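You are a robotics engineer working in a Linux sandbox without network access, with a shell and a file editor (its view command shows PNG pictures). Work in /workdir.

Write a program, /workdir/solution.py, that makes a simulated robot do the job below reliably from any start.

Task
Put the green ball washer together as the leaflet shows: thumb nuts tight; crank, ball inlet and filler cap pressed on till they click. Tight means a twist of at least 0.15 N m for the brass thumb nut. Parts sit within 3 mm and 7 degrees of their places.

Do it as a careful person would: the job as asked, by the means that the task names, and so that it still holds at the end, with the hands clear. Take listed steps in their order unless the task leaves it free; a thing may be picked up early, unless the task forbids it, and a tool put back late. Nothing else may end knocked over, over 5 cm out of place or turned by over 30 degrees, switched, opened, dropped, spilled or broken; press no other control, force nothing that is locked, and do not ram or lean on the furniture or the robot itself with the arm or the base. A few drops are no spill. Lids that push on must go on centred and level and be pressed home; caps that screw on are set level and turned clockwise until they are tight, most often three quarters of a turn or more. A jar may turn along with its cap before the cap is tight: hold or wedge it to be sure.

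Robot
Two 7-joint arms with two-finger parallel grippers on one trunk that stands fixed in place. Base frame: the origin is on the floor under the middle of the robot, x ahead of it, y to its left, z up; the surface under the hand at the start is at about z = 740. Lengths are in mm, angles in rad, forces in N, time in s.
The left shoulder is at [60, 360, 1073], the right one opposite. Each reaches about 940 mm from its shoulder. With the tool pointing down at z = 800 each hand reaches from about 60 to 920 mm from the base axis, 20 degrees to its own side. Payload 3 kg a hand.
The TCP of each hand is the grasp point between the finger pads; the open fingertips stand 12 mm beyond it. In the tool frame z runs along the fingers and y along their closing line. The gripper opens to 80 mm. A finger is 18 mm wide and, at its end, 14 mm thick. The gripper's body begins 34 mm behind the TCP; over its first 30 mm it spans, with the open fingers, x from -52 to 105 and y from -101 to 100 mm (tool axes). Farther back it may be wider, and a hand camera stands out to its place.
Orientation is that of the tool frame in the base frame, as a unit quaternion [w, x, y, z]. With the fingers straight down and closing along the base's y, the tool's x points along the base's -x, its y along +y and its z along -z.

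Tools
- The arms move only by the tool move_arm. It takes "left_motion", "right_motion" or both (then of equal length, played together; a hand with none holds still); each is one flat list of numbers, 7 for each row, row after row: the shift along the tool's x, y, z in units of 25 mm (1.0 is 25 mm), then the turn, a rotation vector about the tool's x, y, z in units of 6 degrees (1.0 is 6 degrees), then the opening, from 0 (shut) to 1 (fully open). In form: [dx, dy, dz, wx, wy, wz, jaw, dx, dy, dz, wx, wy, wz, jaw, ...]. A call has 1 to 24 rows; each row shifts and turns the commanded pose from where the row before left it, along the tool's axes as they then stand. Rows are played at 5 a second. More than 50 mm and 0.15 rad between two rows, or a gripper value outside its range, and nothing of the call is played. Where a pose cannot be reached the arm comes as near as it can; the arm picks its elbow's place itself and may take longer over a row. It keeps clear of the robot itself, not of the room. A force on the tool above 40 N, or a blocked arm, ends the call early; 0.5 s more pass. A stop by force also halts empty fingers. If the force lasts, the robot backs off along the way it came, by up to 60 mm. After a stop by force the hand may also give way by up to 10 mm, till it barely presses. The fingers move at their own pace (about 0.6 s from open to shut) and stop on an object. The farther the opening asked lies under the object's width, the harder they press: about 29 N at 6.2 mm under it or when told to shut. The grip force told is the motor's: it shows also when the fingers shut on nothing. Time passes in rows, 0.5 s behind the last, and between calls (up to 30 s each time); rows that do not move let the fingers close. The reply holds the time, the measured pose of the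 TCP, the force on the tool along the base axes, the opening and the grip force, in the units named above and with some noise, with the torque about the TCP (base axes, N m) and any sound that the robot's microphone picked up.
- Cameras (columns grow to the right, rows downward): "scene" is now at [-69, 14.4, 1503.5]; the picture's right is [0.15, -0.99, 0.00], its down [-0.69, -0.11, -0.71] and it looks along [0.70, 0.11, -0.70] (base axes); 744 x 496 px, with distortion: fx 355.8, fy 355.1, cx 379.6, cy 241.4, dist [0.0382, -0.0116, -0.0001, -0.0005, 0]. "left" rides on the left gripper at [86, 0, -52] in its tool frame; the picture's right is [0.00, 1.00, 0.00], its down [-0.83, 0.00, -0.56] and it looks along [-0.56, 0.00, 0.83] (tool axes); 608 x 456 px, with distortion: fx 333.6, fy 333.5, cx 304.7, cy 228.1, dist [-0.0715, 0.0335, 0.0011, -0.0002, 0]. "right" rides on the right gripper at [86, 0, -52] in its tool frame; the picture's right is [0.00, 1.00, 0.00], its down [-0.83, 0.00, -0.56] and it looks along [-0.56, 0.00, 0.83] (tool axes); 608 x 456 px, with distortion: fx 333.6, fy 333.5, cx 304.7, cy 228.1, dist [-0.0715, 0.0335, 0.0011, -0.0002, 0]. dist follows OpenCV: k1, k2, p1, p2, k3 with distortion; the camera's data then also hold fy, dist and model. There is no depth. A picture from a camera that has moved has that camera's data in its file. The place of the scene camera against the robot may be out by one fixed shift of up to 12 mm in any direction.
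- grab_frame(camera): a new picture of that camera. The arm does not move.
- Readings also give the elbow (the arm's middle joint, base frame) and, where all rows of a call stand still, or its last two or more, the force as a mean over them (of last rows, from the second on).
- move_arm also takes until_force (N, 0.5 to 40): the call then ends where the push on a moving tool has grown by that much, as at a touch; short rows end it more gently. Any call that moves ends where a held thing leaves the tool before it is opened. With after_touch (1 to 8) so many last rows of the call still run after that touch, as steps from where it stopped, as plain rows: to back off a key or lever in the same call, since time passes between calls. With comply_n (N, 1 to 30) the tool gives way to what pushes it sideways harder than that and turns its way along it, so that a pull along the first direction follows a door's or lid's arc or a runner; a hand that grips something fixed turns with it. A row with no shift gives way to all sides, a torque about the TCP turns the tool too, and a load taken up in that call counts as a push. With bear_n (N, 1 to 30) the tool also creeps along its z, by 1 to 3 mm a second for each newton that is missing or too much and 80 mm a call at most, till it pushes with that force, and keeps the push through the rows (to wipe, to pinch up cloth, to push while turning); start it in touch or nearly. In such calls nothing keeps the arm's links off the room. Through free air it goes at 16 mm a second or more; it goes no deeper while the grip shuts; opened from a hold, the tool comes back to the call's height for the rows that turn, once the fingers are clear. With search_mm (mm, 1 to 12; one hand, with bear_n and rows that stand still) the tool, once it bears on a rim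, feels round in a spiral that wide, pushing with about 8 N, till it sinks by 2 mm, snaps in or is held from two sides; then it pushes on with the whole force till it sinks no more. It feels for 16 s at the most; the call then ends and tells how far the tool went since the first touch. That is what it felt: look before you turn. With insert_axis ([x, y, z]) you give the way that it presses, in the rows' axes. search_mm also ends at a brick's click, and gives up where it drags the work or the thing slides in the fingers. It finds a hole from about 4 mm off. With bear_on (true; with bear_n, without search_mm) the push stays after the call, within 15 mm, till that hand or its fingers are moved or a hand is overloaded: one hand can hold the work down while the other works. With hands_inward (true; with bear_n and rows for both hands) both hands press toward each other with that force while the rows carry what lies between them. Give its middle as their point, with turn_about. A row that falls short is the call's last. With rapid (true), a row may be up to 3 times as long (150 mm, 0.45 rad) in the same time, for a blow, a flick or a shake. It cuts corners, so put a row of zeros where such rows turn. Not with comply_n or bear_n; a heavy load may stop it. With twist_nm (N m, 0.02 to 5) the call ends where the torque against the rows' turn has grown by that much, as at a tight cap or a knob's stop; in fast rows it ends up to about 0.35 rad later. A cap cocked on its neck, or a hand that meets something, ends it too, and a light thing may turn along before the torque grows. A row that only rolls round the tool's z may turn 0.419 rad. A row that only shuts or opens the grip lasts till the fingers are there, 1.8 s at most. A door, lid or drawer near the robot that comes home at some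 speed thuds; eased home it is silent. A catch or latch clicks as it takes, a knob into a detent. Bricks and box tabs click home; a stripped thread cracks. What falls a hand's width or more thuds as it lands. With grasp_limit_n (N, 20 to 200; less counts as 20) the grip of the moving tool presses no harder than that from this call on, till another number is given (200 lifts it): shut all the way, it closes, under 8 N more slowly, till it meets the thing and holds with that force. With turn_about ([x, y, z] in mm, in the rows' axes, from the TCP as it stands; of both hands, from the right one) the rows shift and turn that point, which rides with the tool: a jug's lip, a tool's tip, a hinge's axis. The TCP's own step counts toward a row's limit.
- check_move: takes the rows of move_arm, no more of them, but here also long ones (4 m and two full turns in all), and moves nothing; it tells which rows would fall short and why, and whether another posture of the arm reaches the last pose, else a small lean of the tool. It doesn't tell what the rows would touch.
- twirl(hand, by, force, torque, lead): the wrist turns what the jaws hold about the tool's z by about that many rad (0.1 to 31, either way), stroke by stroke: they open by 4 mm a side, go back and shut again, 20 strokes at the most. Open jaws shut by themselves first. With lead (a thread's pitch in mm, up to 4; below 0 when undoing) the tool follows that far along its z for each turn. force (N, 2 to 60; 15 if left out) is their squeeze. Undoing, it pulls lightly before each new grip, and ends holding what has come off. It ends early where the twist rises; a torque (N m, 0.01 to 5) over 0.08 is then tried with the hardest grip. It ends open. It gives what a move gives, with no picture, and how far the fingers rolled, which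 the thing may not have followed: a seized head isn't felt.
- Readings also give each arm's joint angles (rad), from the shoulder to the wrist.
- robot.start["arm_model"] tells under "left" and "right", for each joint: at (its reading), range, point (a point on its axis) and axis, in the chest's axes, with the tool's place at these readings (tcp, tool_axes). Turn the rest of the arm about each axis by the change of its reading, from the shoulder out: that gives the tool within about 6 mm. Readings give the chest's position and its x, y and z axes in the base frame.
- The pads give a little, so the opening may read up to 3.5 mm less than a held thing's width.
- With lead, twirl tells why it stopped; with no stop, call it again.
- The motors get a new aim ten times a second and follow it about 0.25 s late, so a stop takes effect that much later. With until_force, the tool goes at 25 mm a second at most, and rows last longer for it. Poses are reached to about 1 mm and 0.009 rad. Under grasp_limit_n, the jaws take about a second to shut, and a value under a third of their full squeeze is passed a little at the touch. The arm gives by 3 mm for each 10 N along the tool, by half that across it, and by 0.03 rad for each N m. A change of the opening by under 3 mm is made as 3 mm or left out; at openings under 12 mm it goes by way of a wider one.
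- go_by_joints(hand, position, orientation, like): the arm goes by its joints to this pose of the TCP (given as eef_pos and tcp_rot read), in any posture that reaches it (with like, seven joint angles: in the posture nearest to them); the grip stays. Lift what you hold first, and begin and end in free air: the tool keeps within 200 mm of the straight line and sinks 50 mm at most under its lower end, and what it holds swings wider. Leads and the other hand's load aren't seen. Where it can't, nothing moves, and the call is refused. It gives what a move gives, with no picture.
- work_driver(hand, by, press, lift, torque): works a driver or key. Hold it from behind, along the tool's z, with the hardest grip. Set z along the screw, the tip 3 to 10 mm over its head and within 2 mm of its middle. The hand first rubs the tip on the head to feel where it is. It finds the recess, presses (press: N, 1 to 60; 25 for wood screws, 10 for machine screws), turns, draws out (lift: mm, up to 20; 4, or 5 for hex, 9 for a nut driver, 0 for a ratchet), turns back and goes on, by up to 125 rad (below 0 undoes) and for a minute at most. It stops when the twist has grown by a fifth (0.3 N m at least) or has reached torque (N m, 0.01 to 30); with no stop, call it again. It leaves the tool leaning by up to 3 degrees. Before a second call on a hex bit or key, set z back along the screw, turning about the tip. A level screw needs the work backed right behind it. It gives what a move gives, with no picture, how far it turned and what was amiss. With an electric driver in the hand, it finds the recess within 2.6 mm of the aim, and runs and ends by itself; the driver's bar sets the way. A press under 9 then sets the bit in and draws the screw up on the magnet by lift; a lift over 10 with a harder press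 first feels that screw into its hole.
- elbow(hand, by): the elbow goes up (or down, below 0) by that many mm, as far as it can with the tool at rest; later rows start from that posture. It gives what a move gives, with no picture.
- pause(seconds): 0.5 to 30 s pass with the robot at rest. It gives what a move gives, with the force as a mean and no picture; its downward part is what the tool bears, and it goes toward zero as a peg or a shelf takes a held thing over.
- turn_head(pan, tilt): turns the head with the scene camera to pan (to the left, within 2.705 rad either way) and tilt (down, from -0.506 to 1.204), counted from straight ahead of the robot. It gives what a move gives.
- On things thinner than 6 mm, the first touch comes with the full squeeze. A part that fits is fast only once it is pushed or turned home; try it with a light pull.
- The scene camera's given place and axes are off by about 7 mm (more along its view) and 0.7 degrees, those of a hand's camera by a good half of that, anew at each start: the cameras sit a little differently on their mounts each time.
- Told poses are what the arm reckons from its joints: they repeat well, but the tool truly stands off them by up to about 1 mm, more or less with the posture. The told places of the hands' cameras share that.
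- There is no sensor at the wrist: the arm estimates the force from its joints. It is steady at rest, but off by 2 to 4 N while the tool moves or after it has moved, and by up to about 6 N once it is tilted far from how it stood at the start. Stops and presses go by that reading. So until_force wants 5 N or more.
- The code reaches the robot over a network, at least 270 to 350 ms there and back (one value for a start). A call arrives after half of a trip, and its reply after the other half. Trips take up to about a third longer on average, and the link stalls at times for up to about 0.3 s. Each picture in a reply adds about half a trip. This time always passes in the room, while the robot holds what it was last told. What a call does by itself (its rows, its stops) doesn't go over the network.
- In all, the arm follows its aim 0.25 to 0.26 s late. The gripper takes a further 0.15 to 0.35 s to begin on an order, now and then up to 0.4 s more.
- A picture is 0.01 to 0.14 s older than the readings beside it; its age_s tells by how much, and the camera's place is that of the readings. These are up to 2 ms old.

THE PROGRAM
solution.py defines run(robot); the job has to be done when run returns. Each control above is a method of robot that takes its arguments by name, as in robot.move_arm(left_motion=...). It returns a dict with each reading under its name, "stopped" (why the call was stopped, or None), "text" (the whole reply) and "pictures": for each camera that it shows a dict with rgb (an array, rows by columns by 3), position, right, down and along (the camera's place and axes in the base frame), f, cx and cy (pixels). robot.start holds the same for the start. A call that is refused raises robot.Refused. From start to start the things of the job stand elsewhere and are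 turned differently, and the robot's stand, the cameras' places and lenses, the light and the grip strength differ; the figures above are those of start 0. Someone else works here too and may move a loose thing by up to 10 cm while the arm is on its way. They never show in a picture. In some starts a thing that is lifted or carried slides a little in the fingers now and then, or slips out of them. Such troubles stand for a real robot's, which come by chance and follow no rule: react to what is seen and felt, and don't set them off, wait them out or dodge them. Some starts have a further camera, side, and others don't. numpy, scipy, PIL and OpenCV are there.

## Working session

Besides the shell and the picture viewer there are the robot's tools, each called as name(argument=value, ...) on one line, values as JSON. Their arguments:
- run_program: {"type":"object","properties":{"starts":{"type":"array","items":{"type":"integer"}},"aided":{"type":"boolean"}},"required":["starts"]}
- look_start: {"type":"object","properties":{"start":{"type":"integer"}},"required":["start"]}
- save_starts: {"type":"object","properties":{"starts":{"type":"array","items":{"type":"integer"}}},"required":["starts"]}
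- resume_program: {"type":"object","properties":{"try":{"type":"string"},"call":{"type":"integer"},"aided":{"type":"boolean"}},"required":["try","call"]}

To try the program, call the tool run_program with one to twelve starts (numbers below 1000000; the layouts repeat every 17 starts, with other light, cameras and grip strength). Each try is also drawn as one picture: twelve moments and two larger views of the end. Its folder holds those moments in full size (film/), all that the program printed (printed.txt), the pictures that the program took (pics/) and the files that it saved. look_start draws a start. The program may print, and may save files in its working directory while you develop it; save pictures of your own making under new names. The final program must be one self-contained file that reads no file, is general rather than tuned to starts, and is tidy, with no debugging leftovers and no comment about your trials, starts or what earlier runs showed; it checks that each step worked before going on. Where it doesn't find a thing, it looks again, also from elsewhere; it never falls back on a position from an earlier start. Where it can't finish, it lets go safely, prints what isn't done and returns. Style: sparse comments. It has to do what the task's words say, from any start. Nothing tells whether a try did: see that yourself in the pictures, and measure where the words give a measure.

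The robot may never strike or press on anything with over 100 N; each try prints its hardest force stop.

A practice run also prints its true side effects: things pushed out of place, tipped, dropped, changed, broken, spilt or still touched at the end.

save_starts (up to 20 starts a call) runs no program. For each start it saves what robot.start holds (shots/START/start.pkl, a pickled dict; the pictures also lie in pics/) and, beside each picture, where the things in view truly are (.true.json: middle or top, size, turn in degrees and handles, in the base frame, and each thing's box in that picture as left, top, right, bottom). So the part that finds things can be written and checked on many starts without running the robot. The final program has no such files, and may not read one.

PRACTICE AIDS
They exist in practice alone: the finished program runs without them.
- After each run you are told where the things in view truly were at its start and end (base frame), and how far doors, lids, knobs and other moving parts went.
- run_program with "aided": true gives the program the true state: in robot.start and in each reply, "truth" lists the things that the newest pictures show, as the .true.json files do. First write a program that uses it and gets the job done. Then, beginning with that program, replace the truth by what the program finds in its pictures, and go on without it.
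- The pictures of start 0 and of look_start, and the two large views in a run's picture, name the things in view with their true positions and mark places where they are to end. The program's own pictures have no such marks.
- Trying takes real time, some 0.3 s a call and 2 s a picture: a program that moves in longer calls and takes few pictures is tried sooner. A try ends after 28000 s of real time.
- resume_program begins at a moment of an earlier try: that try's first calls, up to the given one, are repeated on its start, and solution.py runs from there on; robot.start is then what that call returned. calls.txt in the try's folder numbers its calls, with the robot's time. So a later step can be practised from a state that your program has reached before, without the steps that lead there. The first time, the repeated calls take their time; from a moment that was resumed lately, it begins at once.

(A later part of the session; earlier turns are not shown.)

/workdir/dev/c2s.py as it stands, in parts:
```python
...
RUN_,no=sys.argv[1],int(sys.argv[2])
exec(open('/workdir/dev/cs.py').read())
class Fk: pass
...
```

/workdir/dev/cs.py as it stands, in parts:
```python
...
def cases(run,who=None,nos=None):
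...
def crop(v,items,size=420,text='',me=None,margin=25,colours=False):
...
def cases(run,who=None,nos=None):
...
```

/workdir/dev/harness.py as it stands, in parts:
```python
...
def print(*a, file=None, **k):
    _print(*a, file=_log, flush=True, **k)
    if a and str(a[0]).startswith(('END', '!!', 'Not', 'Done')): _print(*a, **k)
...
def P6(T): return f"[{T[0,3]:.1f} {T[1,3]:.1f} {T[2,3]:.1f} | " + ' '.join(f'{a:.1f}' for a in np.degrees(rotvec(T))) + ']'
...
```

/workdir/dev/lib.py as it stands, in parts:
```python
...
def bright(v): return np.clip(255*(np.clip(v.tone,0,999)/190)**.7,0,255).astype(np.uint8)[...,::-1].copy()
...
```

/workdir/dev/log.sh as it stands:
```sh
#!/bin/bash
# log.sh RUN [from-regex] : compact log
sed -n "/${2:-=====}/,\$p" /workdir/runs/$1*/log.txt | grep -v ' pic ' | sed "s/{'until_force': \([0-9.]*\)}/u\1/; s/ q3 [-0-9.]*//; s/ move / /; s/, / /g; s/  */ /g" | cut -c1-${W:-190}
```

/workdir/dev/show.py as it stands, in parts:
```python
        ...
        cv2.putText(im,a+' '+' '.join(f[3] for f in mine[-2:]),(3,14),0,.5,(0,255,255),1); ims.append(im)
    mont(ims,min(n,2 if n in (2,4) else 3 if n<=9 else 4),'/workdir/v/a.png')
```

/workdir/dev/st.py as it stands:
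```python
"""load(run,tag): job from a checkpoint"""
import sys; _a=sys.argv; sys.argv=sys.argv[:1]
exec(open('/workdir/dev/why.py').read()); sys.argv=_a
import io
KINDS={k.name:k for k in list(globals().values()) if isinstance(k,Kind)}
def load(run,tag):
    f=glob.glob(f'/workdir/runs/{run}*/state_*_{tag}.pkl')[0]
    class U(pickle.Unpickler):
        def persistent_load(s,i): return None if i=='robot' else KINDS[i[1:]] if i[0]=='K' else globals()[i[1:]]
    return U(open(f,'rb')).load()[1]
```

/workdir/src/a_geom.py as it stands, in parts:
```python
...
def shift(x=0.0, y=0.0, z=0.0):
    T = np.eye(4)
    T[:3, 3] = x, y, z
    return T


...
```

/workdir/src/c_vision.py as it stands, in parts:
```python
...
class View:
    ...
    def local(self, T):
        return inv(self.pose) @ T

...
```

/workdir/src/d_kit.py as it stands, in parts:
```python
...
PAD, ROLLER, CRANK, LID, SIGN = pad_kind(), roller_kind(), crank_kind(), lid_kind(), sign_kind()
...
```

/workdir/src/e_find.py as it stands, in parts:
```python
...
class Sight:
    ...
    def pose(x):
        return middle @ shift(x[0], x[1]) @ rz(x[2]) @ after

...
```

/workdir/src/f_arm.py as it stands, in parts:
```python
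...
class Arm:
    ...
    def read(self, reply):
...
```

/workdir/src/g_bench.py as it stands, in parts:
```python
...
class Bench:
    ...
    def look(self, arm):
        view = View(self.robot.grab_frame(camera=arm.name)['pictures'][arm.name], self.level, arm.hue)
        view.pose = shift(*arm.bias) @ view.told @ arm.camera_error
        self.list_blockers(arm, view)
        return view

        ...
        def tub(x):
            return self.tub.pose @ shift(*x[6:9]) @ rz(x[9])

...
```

```bash
cd /workdir; sed -n 40,62p src/b_models.py; sed -n 1,218p src/c_vision.py
```

```text
    s.box(-2, 2, -24.75, 24.75, 0, 59.6, SLATE)
    s.prism([(-16, -18.5), (-2, -17.2), (-2, 17.2), (-16, 18.5)], 0.4, 44.2, BLUE)
    return s.finish()


def make_roller():
    s = Solid(2.0, 0.3)
    for low, high in ((-80.7, -21.7), (21.7, 61)):
        s.rod(0, 0, 4.95, low, high, PALE, T=ALONG_Y)
    for y in (42.2, -42.2, -65.9):
        s.rod(0, 0, 7.95, y - 2.05, y + 2.05, PALE, T=ALONG_Y)
    s.rod(0, 0, 25.8, -21.7, 21.7, PALE, T=ALONG_Y, bevel=0.5)
    return s.finish()


def make_crank():
    s = Solid(1.5, 0.5)
    s.rod(0, 0, 10, -16, 0, PALE, T=ALONG_Y)
    plate = np.r_[arc(6, 5.6, 4, 0, 90, 5, True), arc(-6, 5.6, 4, 90, 180, 5, True), arc(0, -42, 10, 180, 360, 13, True)]
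    s.prism(plate, -20.4, -16, PALE, ALONG_Y)
    s.rod(0, -42, 8.3, -24.4, -20.4, RED, T=ALONG_Y, edges=False)
    s.rod(0, -42, 9.7, -54.3, -24.4, RED, T=ALONG_Y, bevel=1.6)
    s.mark(arc(0, 0, 5.25), 0, ALONG_Y)
# ---------------------------------------------------------------- pictures

def blur(image, sigma):
    return cv2.GaussianBlur(image, (0, 0), sigma)


def disc(radius):
    return cv2.getStructuringElement(cv2.MORPH_ELLIPSE, (2 * round(radius) + 1,) * 2)


class View:
    """One picture with its lens, the pose of its camera and, once known, the table's hue in that camera."""

    def __init__(self, picture, level=740.0, hue=None):
        self.rgb = np.asarray(picture['rgb'])[..., :3]
        self.size = np.array(self.rgb.shape[1::-1])
        self.focal = np.array([picture['f'], picture.get('fy', picture['f'])])
        self.centre = np.array([picture['cx'], picture['cy']])
        self.lens = np.array(picture.get('dist', np.zeros(5)), float)
        self.pose = self.told = pose_of(picture['position'], np.transpose([picture[k] for k in ('right', 'down', 'along')]))
        self.level, self.hue = level, hue
        self.blockers = []
        tone = self.rgb.astype(np.float32)
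        self.tone = blur(tone * np.float32(120 / np.percentile(tone, 70)), 0.6)

    def local(self, T):
        return inv(self.pose) @ T

    def project(self, points):
        """Pixels of points given in the camera's axes."""
        n = points[..., :2] / np.maximum(points[..., 2:], 1.0)
        x, y = n[..., 0], n[..., 1]
        k1, k2, p1, p2, k3 = self.lens
        r = np.minimum(x * x + y * y, 2.0)
        skew = np.stack([2 * p1 * x * y + p2 * (r + 2 * x * x), p1 * (r + 2 * y * y) + 2 * p2 * x * y], -1)
        pixels = (n * (1 + r * (k1 + r * (k2 + r * k3)))[..., None] + skew) * self.focal + self.centre
        return np.clip(pixels, -9000, 9000)

    def pixels(self, points):
        return self.project(apply(inv(self.pose), points))

    def on_level(self, pixels, z):
        K = np.array([[self.focal[0], 0, self.centre[0]], [0, self.focal[1], self.centre[1]], [0, 0, 1]])
        n = cv2.undistortPoints(np.asarray(pixels, float).reshape(-1, 1, 2), K, self.lens).reshape(-1, 2)
        rays = np.c_[n, np.ones(len(n))] @ self.pose[:3, :3].T
        return self.pose[:3, 3] + rays * (z - self.pose[2, 3]) / np.minimum(rays[:, 2:], -1e-3)

    def shows(self, points, but=None):
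        """Which points in the camera's axes lie in the picture with nothing known in front of them."""
        uv = self.project(points)
        ok = (points[:, 2] > 20) & (uv > 3).all(1) & (uv < self.size - 4).all(1)
        rays = unit(points)
        for owner, solid, T in self.blockers:
            if owner is not but:
                middle = apply(T, solid.middle)
                near = ok & (np.linalg.norm(np.cross(rays, middle), axis=1) < solid.radius)
                if near.any():
                    back = inv(T)
                    ok[near] = ~solid.hides(back[:3, 3], apply(back, points[near]))
        return ok

    def paint(self, canvas, solid, T, colour=None, origin=(0, 0), zoom=1.0):
        """Draws a solid at T in the camera's axes, far pieces first."""
        points = apply(T, solid.corners)
        uv = np.round((self.project(points) - origin) * zoom * 8).astype(np.int32)
        pieces = zip(np.split(points, solid.cuts), np.split(uv, solid.cuts), solid.colours)
        for piece, corners, own in sorted(pieces, key=lambda p: -np.linalg.norm(p[0], axis=1).min()):
            if piece[:, 2].max() > 20:
                cv2.fillConvexPoly(canvas, cv2.convexHull(corners), colour or own, shift=3)
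        for outline, normal, own in solid.prints:
            if (inv(T)[:3, 3] - outline[0]) @ normal > 0:
                corners = np.round((self.project(apply(T, outline)) - origin) * zoom * 8).astype(np.int32)
                cv2.fillConvexPoly(canvas, corners, colour or own, shift=3)
        return canvas

    def sample(self, image, pixels):
        uv = np.ascontiguousarray(pixels, np.float32).reshape(len(pixels), -1, 2)
        values = cv2.remap(image, uv, None, cv2.INTER_LINEAR, borderMode=cv2.BORDER_REPLICATE)
        return values.reshape(pixels.shape[:-1] + image.shape[2:])

    @cached_property
    def colours(self):
        """The colour class of each pixel, judged against the table top near it."""
        log = np.log(blur(self.tone, 0.7) + 8)
        look = np.dstack([log[..., 0] - log[..., 1], log[..., 2] - log[..., 1], log.mean(2)])
        coarse = cv2.resize(look, None, fx=0.125, fy=0.125, interpolation=cv2.INTER_AREA)
        grid = np.mgrid[:coarse.shape[0], :coarse.shape[1]][::-1].reshape(2, -1).T * 8 + 3.5
        ground = self.on_level(grid, self.level).reshape(coarse.shape)
        bare = (np.abs(ground[..., 0] - 700) < 200) & (np.abs(ground[..., 1] - 80) < 520) & (coarse[..., 2] > 4.2)
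        if self.hue is None:
            hues = coarse[bare & (coarse[..., 0] > -0.3), :2]
            self.hue = hues[cKDTree(hues).query_ball_point(hues, 0.03, return_length=True).argmax()]
        table = np.float32([*self.hue, 4.8])
        for band, bright in ((0.08, 5), (0.08, 0.5), (0.05, 0.25)):
            bare &= (np.abs(coarse - table) < (band, band, bright)).all(2)
            table = np.median(coarse[bare], 0) if bare.sum() > 20 else table
        weight = bare[..., None].astype(np.float32)
        nearby = blur((coarse - table) * weight, 3) / (blur(weight, 3)[..., None] + 0.02)
        red, blue, light = np.moveaxis(look - table - cv2.resize(nearby, tuple(self.size)), 2, 0)
        slope = np.hypot(*np.gradient(look[..., 2]))
        scale = self.focal[0] / max(self.pose[2, 3] - self.level, 100)
        odd = ((light > 0.1) | (blue > 0.055) | (slope > 0.045)).astype(np.uint8)
        odd = cv2.erode(cv2.morphologyEx(odd, cv2.MORPH_CLOSE, disc(2.5 * scale)), disc(1))
        dark = cv2.morphologyEx((light < -0.62).astype(np.uint8), cv2.MORPH_OPEN, disc(1.2 * scale))
        classes = np.where(odd, PALE, TABLE).astype(np.uint8)
        classes[(blue < -0.13) & (red > 0.06)] = WOOD
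        classes[(dark > 0) & (blue > -0.1)] = BLACK
        classes[(blue < -0.42) & (red > -0.2)] = YELLOW
        classes[red < -0.3] = GREEN
        classes[(blue > 0.4) & (red < -0.25)] = BLUE
        classes[(red > 0.45) & (blue > -0.3)] = RED
        return classes

    @cached_property
    def grain(self):
        """The direction of the edge at each pixel as a doubled angle, its length telling how clear it is."""
        down, right = np.gradient(blur(self.tone, 0.5), axis=(0, 1))
        xx, yy, xy = (right * right).sum(2), (down * down).sum(2), (right * down).sum(2)
        power = xx + yy
        return np.dstack([xx - yy, 2 * xy]) / (power + 4 * np.sqrt(power) + 6)[..., None]

    def find_edges(self, pixels, normals, reach):
        """Offset along each normal to the likeliest edge in reach, and how clear that edge is."""
        steps = np.arange(-reach - 1.5, reach + 1.6, 0.5)
        line = pixels[:, None] + steps[:, None] * normals[:, None]
        across = normals[:, None, ::-1] * (1.2, -1.2)
        profile = sum(self.sample(self.tone, line + k * across) for k in (-1, 0, 1)) / 3
        slope = np.linalg.norm(profile[:, 4:] - profile[:, :-4], axis=2) / 2
        left, mid, right = slope[:, :-2], slope[:, 1:-1], slope[:, 2:]
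        steps = steps[3:-3]
        score = ((mid >= left) & (mid > right)) * mid / (mid + 12) * np.exp(-(steps / reach) ** 2)
        row, best = np.arange(len(mid)), score.argmax(1)
        left, mid, right = left[row, best], mid[row, best], right[row, best]
        offset = steps[best] + 0.25 * np.clip((right - left) / np.maximum(2 * mid - left - right, 1e-6), -1, 1)
        return offset, (score[row, best] > 0) * mid ** 2 / (mid ** 2 + 25)


def edge_scores(view, owner, solid, poses):
    """How well each of many like poses, in the camera's axes, lays the solid's edges along the picture's."""
    T = poses[len(poses) // 2]
    points, along, rounding = solid.seen_edges(inv(T)[:3, 3])
    keep = np.flatnonzero(view.shows(apply(T, points), owner))
    if len(keep) < 8:
        return 1e-6 * (np.arange(len(poses)) == len(poses) // 2)
    keep = keep[np.linspace(0, len(keep) - 1, min(len(keep), 130)).astype(int)]
    uv, ahead = (view.project(p @ poses[:, :3, :3].transpose(0, 2, 1) + poses[:, None, :3, 3])
                 for p in (points[keep], points[keep] + 0.2 * along[keep]))
    x, y = np.moveaxis(unit(ahead - uv), 2, 0)
    grain, weight = view.sample(view.grain, uv), np.where(rounding[keep], 0.5, 1)
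    return (grain[..., 0] * (y * y - x * x) - grain[..., 1] * 2 * x * y) @ weight / weight.sum()


def match_edges(view, owner, solid, T, reach):
    """Pairs the visible edges of a solid, at T in the camera's axes, with edges in the picture."""
    points, along, rounding = solid.seen_edges(inv(T)[:3, 3])
    keep = view.shows(apply(T, points), owner)
    points, along, rounding, outline = points[keep], along[keep], rounding[keep], rounding[keep] == 0
    uv = view.project(apply(T, points))
    direction = view.project(apply(T, points + 0.2 * along)) - uv
    normals = unit(direction)[:, ::-1] * (1, -1)
    if len(points) == 0:
        return points, uv, normals, np.zeros(0), np.zeros(0)
    offset, clear = view.find_edges(uv, normals, reach)
    spacing = np.linalg.norm(direction, axis=1) * solid.step / 0.2
    weight = np.minimum(1, spacing / 2.5) / (1 + (rounding * view.focal[0] / apply(T, points)[:, 2]) ** 4)
    pairs = cKDTree(uv).query_pairs(reach + 1.5 + np.median(spacing) / 2, output_type='ndarray')
    a, b = np.r_[pairs, pairs[:, ::-1]].T
    gap = ((uv[b] - uv[a]) * normals[a]).sum(1)
    twin = (np.abs((normals[a] * normals[b]).sum(1)) > 0.9) & (np.abs(gap) < reach + 1.5)
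    twin &= np.linalg.norm(np.cross(points[b] - points[a], along[a]), axis=1) > 1.2
    a, b, gap = a[twin], b[twin], gap[twin]
    # Edges that lie this close merge: the picture's edge may be anywhere between them.
    low, high = np.zeros((2, len(uv)))
    np.minimum.at(low, a, gap)
    np.maximum.at(high, a, gap)
    offset = offset - 0.8 * np.clip(offset, np.maximum(low, -3), np.minimum(high, 3))
    weight[a] *= 0.6
    weight[a[outline[b] & ~outline[a]]] *= 0.15
    return points, uv + offset[:, None] * normals, normals, clear, weight


def fit_edges(sightings, slack, reaches=(6, 4, 2.5, 2), start=None):
    """Fits x so that each (view, owner, solid, pose(x) in the camera's axes) lies on the picture's edges.

    slack is how far each number of x may be from zero. Returns x and, for each sighting,
    the share of its edges that were found in place.
    """
    slack = np.asarray(slack, float)
    x = np.zeros(len(slack)) if start is None else np.array(start, float)
    for reach in reaches:
        matches = [match_edges(view, owner, solid, pose(x), reach) for view, owner, solid, pose in sightings]
        clear, weight = (np.concatenate([m[k] for m in matches]) for k in (3, 4))

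        def misses(x):
            return np.concatenate([((s[0].project(apply(s[3](x), m[0])) - m[1]) * m[2]).sum(1)
                                   for s, m in zip(sightings, matches)])

        miss = misses(x)
        J = np.stack([(misses(x + 0.01 * e) - miss) / 0.01 for e in np.eye(len(x))], 1)
        step = np.zeros(len(x))
        for scale in (0.8, 0.5, 0.3, 0.25, 0.25):
            w = clear * weight / (1 + ((miss + J @ step) / (scale * reach)) ** 2) ** 2
            step = -np.linalg.solve((J.T * w) @ J + np.diag(slack ** -2), (J.T * w) @ miss + x / slack ** 2)
        x = x + step
    hits = weight * np.minimum(1, 2 * clear) * (np.abs(miss + J @ step) < 1.0)
    ends = np.cumsum([len(m[3]) for m in matches])[:-1]
    return x, [h.sum() / (w.sum() + 2) for h, w in zip(np.split(hits, ends), np.split(weight, ends))]


def fit_pose(view, thing, T, slack, reaches=(4, 2.5, 2), about=None):
    """Fits a thing near T in the camera's axes, moving it along the axes of a frame (its own at its middle if none)."""
    solid = thing.kind.solid
    about = T @ shift(*solid.middle) if about is None else about
    rest = inv(about) @ T
    x, (share,) = fit_edges([(view, thing, solid, lambda x: about @ twist(x) @ rest)], slack, reaches)
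    return about @ twist(x) @ rest, share
```

```bash
cd /workdir; export OMP_NUM_THREADS=1 OPENBLAS_NUM_THREADS=1; cat > /tmp/v1.py <<'E'
exec(open('/workdir/dev/cs.py').read())
ims=[]
import itertools
for run,nos in (('039_start159',[157,158,159,160,161,162]),('039_start163',[155,171,173,175])):
  k=0
  for st,no,who,job,arm,seat in cases(run,None,nos):
    v=job.bench.look(arm)
    print(no,who,P6(job.bench.tub.pose))
    im=bright(v); k+=1
    if run.endswith('159') and k>2: continue
    ims.append(cv2.putText(np.ascontiguousarray(im),f'{st} {no} {who}',(5,20),0,.7,(0,255,255),2))
while len(ims)<6: ims.append(0*ims[0])
cv2.imwrite('/workdir/v/a.png',np.vstack([np.hstack(ims[:2]),np.hstack(ims[2:4]),np.hstack(ims[4:6])]))
E
python3 /tmp/v1.py; sed -n 296,345p runs/039_start159/log.txt | cut -c1-150
```

```text
158 observe [720 50 741|0 0 0]
162 observe [720 50 741|0 0 0]
155 observe [720 50 740|0 0 -0]
171 inspect [720 50 740|0 0 0]
173 inspect [720 50 740|0 0 0]
175 observe [720 50 740|0 0 0]
   seated 1.82 [-0.1 0.0 0.6 | 0.0 -0.0 -0.3] False []
===== roller
PLAN roller 0.1s cost 4.5 right w44  tool [852.7 -125.5 788.8 | -6.5 -29.5 -24.2] -> [720.1 50.2 826.7 | 0.0 -0.0 0.0]
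  #156 406s move l n19 [430.8, 470.4, 1019.7] F[0.3, 0.9, 0.2]  o19.6 g0.1 q3 -0.1  
  #157 410s move r n19 [853.3, -125.0, 841.7] F[-2.0, -0.4, -1.9]  o55.5 g0.0 q3 -0.4  
  #158 pic right
     spot roller [ 862.3 -118.5  772.8] up [0 0 1] yaw 155 0.67+0.51 vis 1.00 range 134 next [0 0 1] 0.67+0.46
     observe 1.1s +roller LOST roller [ 856.97 -138.31  772.81]
PLAN roller 0.1s cost 5.1 right w44  tool [849.8 -123.5 788.8 | -40.2 9.0 150.0] -> [720.1 50.2 826.7 | 0.0 -0.0 0.0]
  #159 418s move r n24 [851.0, -124.4, 886.2] F[0.4, 0.3, -2.6]  o55.5 g0.1 q3 0.0  
  #160 420s move r n7 [850.0, -123.9, 886.7] F[0.1, -1.4, -1.4]  o55.5 g0.1 q3 0.1  
  #161 423s move r n9 [849.7, -123.5, 841.4] F[0.4, 0.1, -1.2]  o55.5 g0.1 q3 0.1 {'until_force': 12.0} 
  #162 pic right
     observe 0.3s bear1.6 bear0.5 roll0.0 
  #163 424s move r n1 [849.7, -123.6, 841.6] F[0.4, 0.1, -1.2]  o55.5 g0.1 q3 0.1  
  #164 428s move r n11 [849.8, -123.7, 788.5] F[-0.4, 1.7, -0.6]  o55.6 g0.2 q3 0.1 {'until_force': 10} 
  #165 430s move r n1 [849.9, -123.9, 788.5] F[-0.3, 1.5, -1.0]  o43.7 g31.7 q3 0.1  
  #166 pic right
     fit roller [1.0 -0.0 0.1 | 0.1 -0.0 -0.2] share 0.31 like 0.82
  #167 433s move r n10 [849.9, -123.9, 866.0] F[-0.4, -0.9, -2.5]  o43.7 g31.7 q3 0.1  
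  #168 pic right
     fit roller [0.0 -0.1 0.4 | -0.2 0.0 0.2] share 0.31 like 0.80
  #169 439s move r n24 [720.0, -17.4, 930.0] F[0.1, -0.4, -1.9]  o43.7 g32.3 q3 0.0  
  #170 442s move r n7 [718.4, 50.3, 930.0] F[0.5, 0.6, -3.2]  o43.7 g31.6 q3 0.0  
  #171 445s move r n12 [719.4, 50.4, 874.0] F[-1.0, -0.2, -2.4]  o43.6 g32.0 q3 0.0 {'until_force': 12.0} 
  #172 pic right
     fit roller [0.5 -0.1 0.0 | 0.2 0.0 0.1] share 0.41 like 0.75
     washer [ 0.51 -1.43  0.02] [0.55]
  #173 447s move r n2 [719.5, 49.0, 866.8] F[-1.0, -0.8, -2.0]  o43.6 g31.8 q3 0.0  
  #174 448s move r n3 [718.5, 49.3, 867.1] F[-0.4, 0.2, -2.7]  o43.6 g31.6 q3 0.0  
  #175 450s move r n3 [719.5, 49.1, 867.4] F[-0.1, -0.4, -2.4]  o43.6 g31.9 q3 0.0  
  #176 451s move r n3 [718.8, 49.4, 867.3] F[-0.1, 0.0, -1.9]  o43.6 g32.1 q3 0.0  
  #177 455s move r n12 [722.0, 48.3, 835.0] F[0.2, -0.3, -1.3]  o43.6 g31.3 q3 0.0 {'until_force': 8} stopped in row 12 (right hand): TOUCH
   rise 1 left 9.3
  #178 457s move r n8 [721.7, 48.0, 873.2] F[-0.3, 0.6, -2.6]  o43.6 g31.9 q3 0.0  
  #179 pic right
     fit roller [2.3 -0.2 -1.9 | -0.1 -0.0 0.1] share 0.48 like 0.77
   SLID [-0.4 -0.0 -13.3 | 0.0 -0.9 0.0] 1.37 first 1.13
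     washer [ 0.71 -0.   -0.26] [0.81]
  #180 460s move r n3 [720.3, 49.3, 886.9] F[-0.6, -0.4, -4.4]  o43.6 g31.3 q3 0.0  
  #181 pic right
     fit roller [-1.1 0.3 1.1 | -0.1 0.0 -0.0] share 0.51 like 0.91
   SLID [-1.2 0.3 1.1 | -0.1 0.0 -0.0] 1.42 first 1.13
     washer [-0.03 -0.23  0.04] [0.75]
  #182 462s move r n2 [721.7, 49.5, 878.4] F[-1.2, 0.5, -2.6]  o43.6 g32.1 q3 0.0  
  #183 464s move r n3 [721.7, 50.3, 879.0] F[-0.7, 0.1, -4.5]  o43.6 g32.1 q3 0.0  
  #184 465s move r n3 [721.9, 50.2, 878.7] F[-1.1, 0.4, -3.7]  o43.6 g31.9 q3 0.0  
  #185 468s move r n12 [722.7, 49.8, 840.3] F[2.2, 0.8, -0.7]  o43.6 g31.7 q3 0.0 {'until_force': 8} 
   rise 1 left 2.5
  #186 470s move r n1 [721.8, 49.8, 839.1] F[-0.5, 0.3, -1.3]  o49.7 g0.0 q3 0.0  
```

View /workdir/v/a.png

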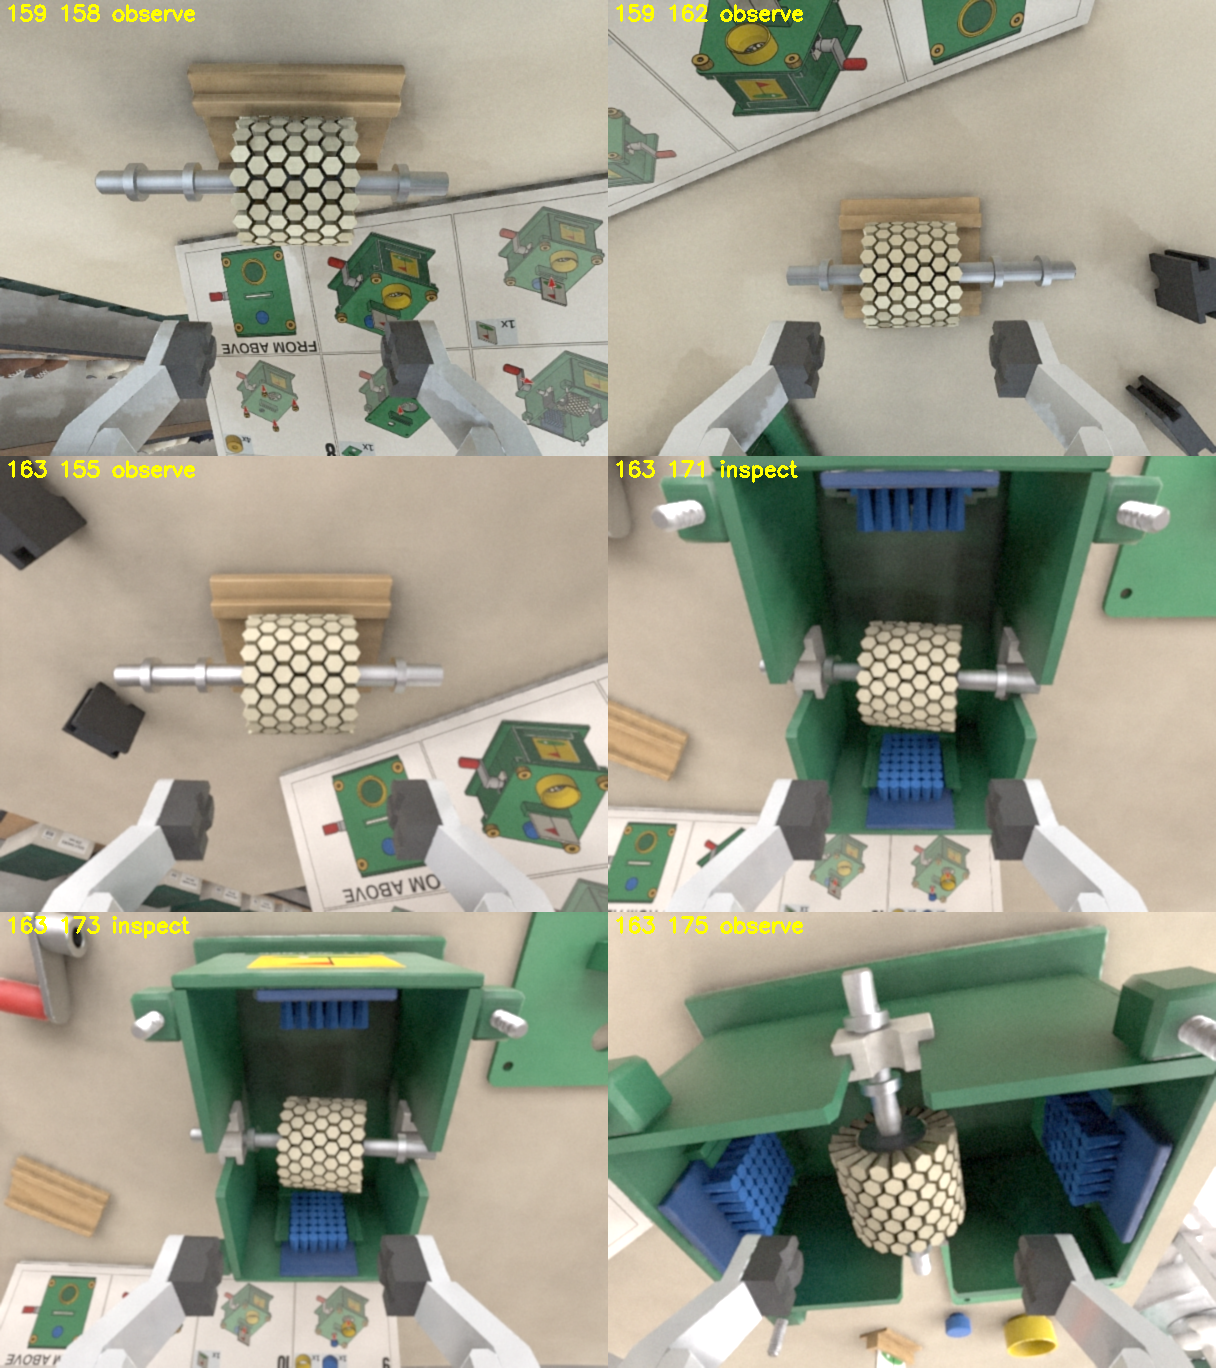

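```bash
cd /workdir; export OMP_NUM_THREADS=1 OPENBLAS_NUM_THREADS=1; cat > /tmp/v1.py <<'E'
exec(open('/workdir/dev/cs.py').read())
ims=[]
for run,nos in (('039_start163',[164,171,173,175]),):
  for st,no,who,job,arm,seat in cases(run,None,nos):
    v=job.bench.look(arm)
    b=job.bench
    T=b.tub.pose@shift(z=67.4)
    im=crop(v,[(ROLLER.solid,v.local(T))],size=620,margin=30,text=f'{no}')
    ims.append(im)
cv2.imwrite('/workdir/v/a.png',np.vstack([np.hstack(ims[:2]),np.hstack(ims[2:4])]))
E
python3 /tmp/v1.py; W=170 dev/log.sh 039_start163 '===== right lower' | awk '/===== roller/{exit} {print}'
```

```text
===== right lower bearing
PLAN right lower bearing 1.5s cost 4.9 right w13.8 tool [722.7 -183.9 757.6 | -0.0 -0.0 -27.4] -> [719.8 -2.5 809.4 | -0.0 -0.0 -0.0]
 #92 236s r n10 [722.7 -184.3 841.0] F[-2.0 1.4 2.4] o25.5 g0.0 
 spot thumb nut [ 667.6 -223.5 746.4] up [0 0 1] yaw -0 0.82+0.78 vis 1.00 range 172 
 spot upper bearing [ 716.5 -235. 755.9] up [0 0 1] yaw 172 0.89+0.82 vis 1.00 range 182 
 spot lower bearing [ 722.3 -183.7 748.4] up [0 0 1] yaw 152 0.80+0.90 vis 1.00 range 171 
 spot lower bearing [712.8 -71.8 748.4] up [0 0 1] yaw 171 0.74+0.73 vis 1.00 range 177 
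 observe 1.3s +thumb nut +upper bearing +lower bearing +lower bearing 
 #94 239s r n1 [722.7 -184.2 841.0] F[-1.7 1.5 2.5] o25.5 g0.0 
 #95 243s r n17 [722.5 -183.6 758.1] F[-0.5 0.7 2.9] o25.5 g0.1 u10 
 #96 245s r n1 [722.5 -183.6 758.0] F[-0.6 0.8 2.6] o13.5 g30.3 
 fit lower bearing [-0.1 -0.0 -0.0 | -0.0 0.1 -0.0] share 0.90 like 0.99
 #98 249s r n12 [721.7 -183.5 866.6] F[-0.7 0.4 -0.3] o13.5 g30.1 
 fit lower bearing [-0.3 0.0 -0.0 | -0.0 0.2 0.0] share 0.89 like 0.99
 #100 253s r n12 [719.7 -2.2 884.6] F[-0.6 -0.3 1.6] o13.5 g29.7 
 #101 255s r n4 [720.4 -2.5 867.9] F[-0.8 0.5 2.7] o13.5 g30.1 u12.0 
 fit lower bearing [0.1 0.1 0.0 | -0.0 -0.0 -0.0] share 0.94 like 0.99
 washer [-0.06 0.12 -0.01] [0.68]
 #103 257s r n2 [720.2 -2.8 861.3] F[-1.4 0.8 2.1] o13.5 g30.3 
 #104 258s r n3 [720.2 -2.8 861.1] F[-0.7 0.6 1.6] o13.5 g30.3 
 #105 260s r n3 [720.5 -1.9 861.5] F[-1.0 0.5 0.4] o13.5 g29.4 
 #106 261s r n3 [720.4 -1.9 861.0] F[-1.1 0.7 0.5] o13.5 g29.7 
 #107 265s r n14 [720.4 -2.2 810.7] F[-1.8 0.2 2.6] o13.5 g30.2 u8 
 rise 1 left 0.7
 #108 266s r n1 [720.4 -2.2 810.6] F[-1.4 0.4 2.4] o19.5 g0.1 
 #109 269s r n10 [720.3 -2.1 882.8] F[-1.2 1.5 -0.3] o19.5 g0.0 
 washer [0.24 0.06 0.01] [0.66]
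 seated 1.89 [-0.3 0.3 0.8 | -0.0 -0.4 -0.2] False []
===== left lower bearing
PLAN left lower bearing 10.4s cost 18.2 right w33.6 STOPOVER tool [712.8 -71.8 755.4 | 0.0 -0.0 81.0] -> [540.6 -67.4 755.4 | -0.0 -0.0 -0.0]
 #111 284s r n13 [713.9 -72.1 870.8] F[-1.8 2.2 1.6] o45.6 g0.1 
 #112 286s r n6 [712.8 -71.6 841.1] F[-1.6 -0.7 3.4] o45.6 g0.1 u12.0 
 observe 0.2s cran0.6 bear0.3 
 #114 288s r n1 [712.9 -71.7 841.3] F[-1.3 -0.7 3.4] o45.6 g0.1 
 #115 292s r n18 [712.8 -71.7 754.4] F[-0.7 0.3 2.2] o45.6 g0.0 u10 
 #116 294s r n1 [712.6 -71.2 754.7] F[-0.5 0.4 2.3] o0.0 g23.4 
 #117 296s r n1 [712.6 -71.2 754.7] F[-0.4 0.3 2.5] o46.2 g0.0 
 #118 298s r n11 [712.4 -71.6 840.2] F[-1.3 1.2 1.1] o46.2 g0.1 
Trouble: the fingers missed the lower bearing.
PLAN left lower bearing 9.8s cost 20.8 right w33.6 STOPOVER tool [713.1 -71.7 756.9 | 7.1 -8.3 80.9] -> [540.6 -67.4 756.9 | 3.9 -9.5 44.9]
 #119 310s r n4 [713.3 -70.6 841.6] F[-0.7 0.5 1.4] o46.2 g0.0 
 spot lower bearing [637.4 -56.8 748.4] up [0 0 1] yaw 171 0.66+0.79 vis 1.00 range 181 next [0 0 1] 0.55+0.33
 observe 0.5s cran0.7 +lower bearing LOST lower bearing [713.12 -71.68 748.39]
PLAN left lower bearing 8.6s cost 29.5 left w33.6 STOPOVER tool [637.4 -56.8 763.5 | 25.8 22.1 -96.4] -> [540.6 -67.4 763.5 | 23.5 23.5 -87.8]
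 #121 325s r n20 [430.5 -470.2 1020.5] F[0.6 1.3 1.6] o46.2 g0.1 
 #122 330s l n20 [638.2 -57.0 884.0] F[-0.3 1.0 0.0] o45.0 g0.0 
 #123 333s l n9 [637.4 -56.7 840.3] F[-0.8 -0.4 -1.1] o45.0 g0.1 u12.0 
 observe 0.2s cran0.0 bear1.0 
 #125 334s l n1 [637.5 -55.9 840.9] F[0.0 0.0 -1.9] o45.0 g0.1 
 #126 339s l n16 [637.7 -55.9 764.7] F[-1.3 0.5 3.6] o45.0 g0.0 u10 
 #127 340s l n1 [638.2 -56.0 764.6] F[-1.5 -0.3 3.7] o33.3 g29.8 
 #128 343s l n12 [637.2 -55.2 865.8] F[0.7 -0.1 -1.9] o33.3 g30.5 
 #129 345s l n5 [541.2 -66.5 858.4] F[-1.3 -0.8 -2.4] o33.3 g30.2 
 observe 0.1s cran0.0 nut0.0 
 #131 351s l n19 [541.2 -66.8 766.8] F[-0.3 -0.5 -1.3] o33.3 g30.5 u10 
 #132 353s l n4 [541.2 -66.8 764.8] F[-0.2 0.9 -0.4] o33.3 g29.9 u6 stopped in row 4 (left hand): TOUCH
 #133 354s l n1 [541.2 -66.8 764.8] F[-0.1 1.0 -0.7] o45.3 g0.1 
 #134 357s l n11 [540.8 -65.9 849.5] F[-2.3 -0.4 -0.5] o45.3 g0.1 
PLAN left lower bearing 1.3s cost 2.9 left w13.8 tool [540.6 -67.4 757.4 | -0.0 -0.0 -0.0] -> [720.1 102.7 809.4 | -0.0 -0.0 -0.0]
 #135 362s l n15 [540.4 -66.7 841.2] F[-1.8 1.0 0.0] o26.4 g0.1 
 spot lower bearing [541.1 -67.7 748.4] up [0 0 1] yaw -0 0.83+0.88 vis 1.00 range 167 
 observe 0.6s nut1.5 nut0.1 nut0.0 +lower bearing 
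 #137 365s l n1 [541.3 -67.8 841.3] F[-0.8 0.6 -0.6] o26.4 g0.0 
 #138 369s l n17 [541.1 -67.4 758.0] F[-1.2 -1.5 0.5] o26.4 g0.0 u10 
 #139 370s l n1 [541.2 -67.3 758.0] F[-1.3 -1.4 0.6] o13.5 g30.1 
 fit lower bearing [-0.2 -0.1 0.0 | -0.0 0.0 0.0] share 0.83 like 0.95
 #141 374s l n12 [541.7 -67.9 867.5] F[-0.5 1.0 -1.0] o13.5 g30.0 
 fit lower bearing [-0.2 -0.0 -0.0 | -0.0 0.2 -0.0] share 0.94 like 0.99
 #143 381s l n23 [720.1 102.3 901.4] F[-3.5 1.5 -0.2] o13.5 g30.2 
 #144 383s l n7 [720.5 102.2 868.2] F[-1.9 1.5 0.2] o13.5 g30.3 u12.0 
 fit lower bearing [-0.1 -0.0 -0.0 | -0.0 0.0 0.0] share 0.92 like 0.99
 washer [-0.12 -0.78 0.05] [0.65]
 #146 385s l n2 [720.4 102.1 860.8] F[-2.8 0.8 1.3] o13.5 g29.7 
 #147 387s l n14 [720.2 101.6 855.3] F[-4.1 0.5 -1.3] o13.5 g29.9 u8 stopped in row 4 (left hand): TOUCH
 rise 1 left 45.3
 #148 396s l n3 [719.8 102.4 810.1] F[-0.3 1.3 1.8] o13.5 g30.3 {'bear_n': 6 'search_mm': 3 'insert_axis': [0.0057630345765055015 -0.0008835246224031938 0.999983003263911
 SEARCHED [-0.6 0.42 0.1 ]
 #149 398s l n1 [719.7 102.0 811.0] F[-0.8 1.5 0.4] o13.5 g30.3 u8 
 #150 400s l n1 [719.8 102.1 811.1] F[-0.8 1.5 0.5] o19.5 g0.1 
 #151 403s l n10 [719.7 102.4 882.6] F[-0.8 -1.0 1.2] o19.5 g0.1 
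 washer [ 0.01 0.25 -0.04] [0.78]
 seated 1.89 [-0.3 0.0 0.1 | -0.0 -0.3 0.2] False []
```

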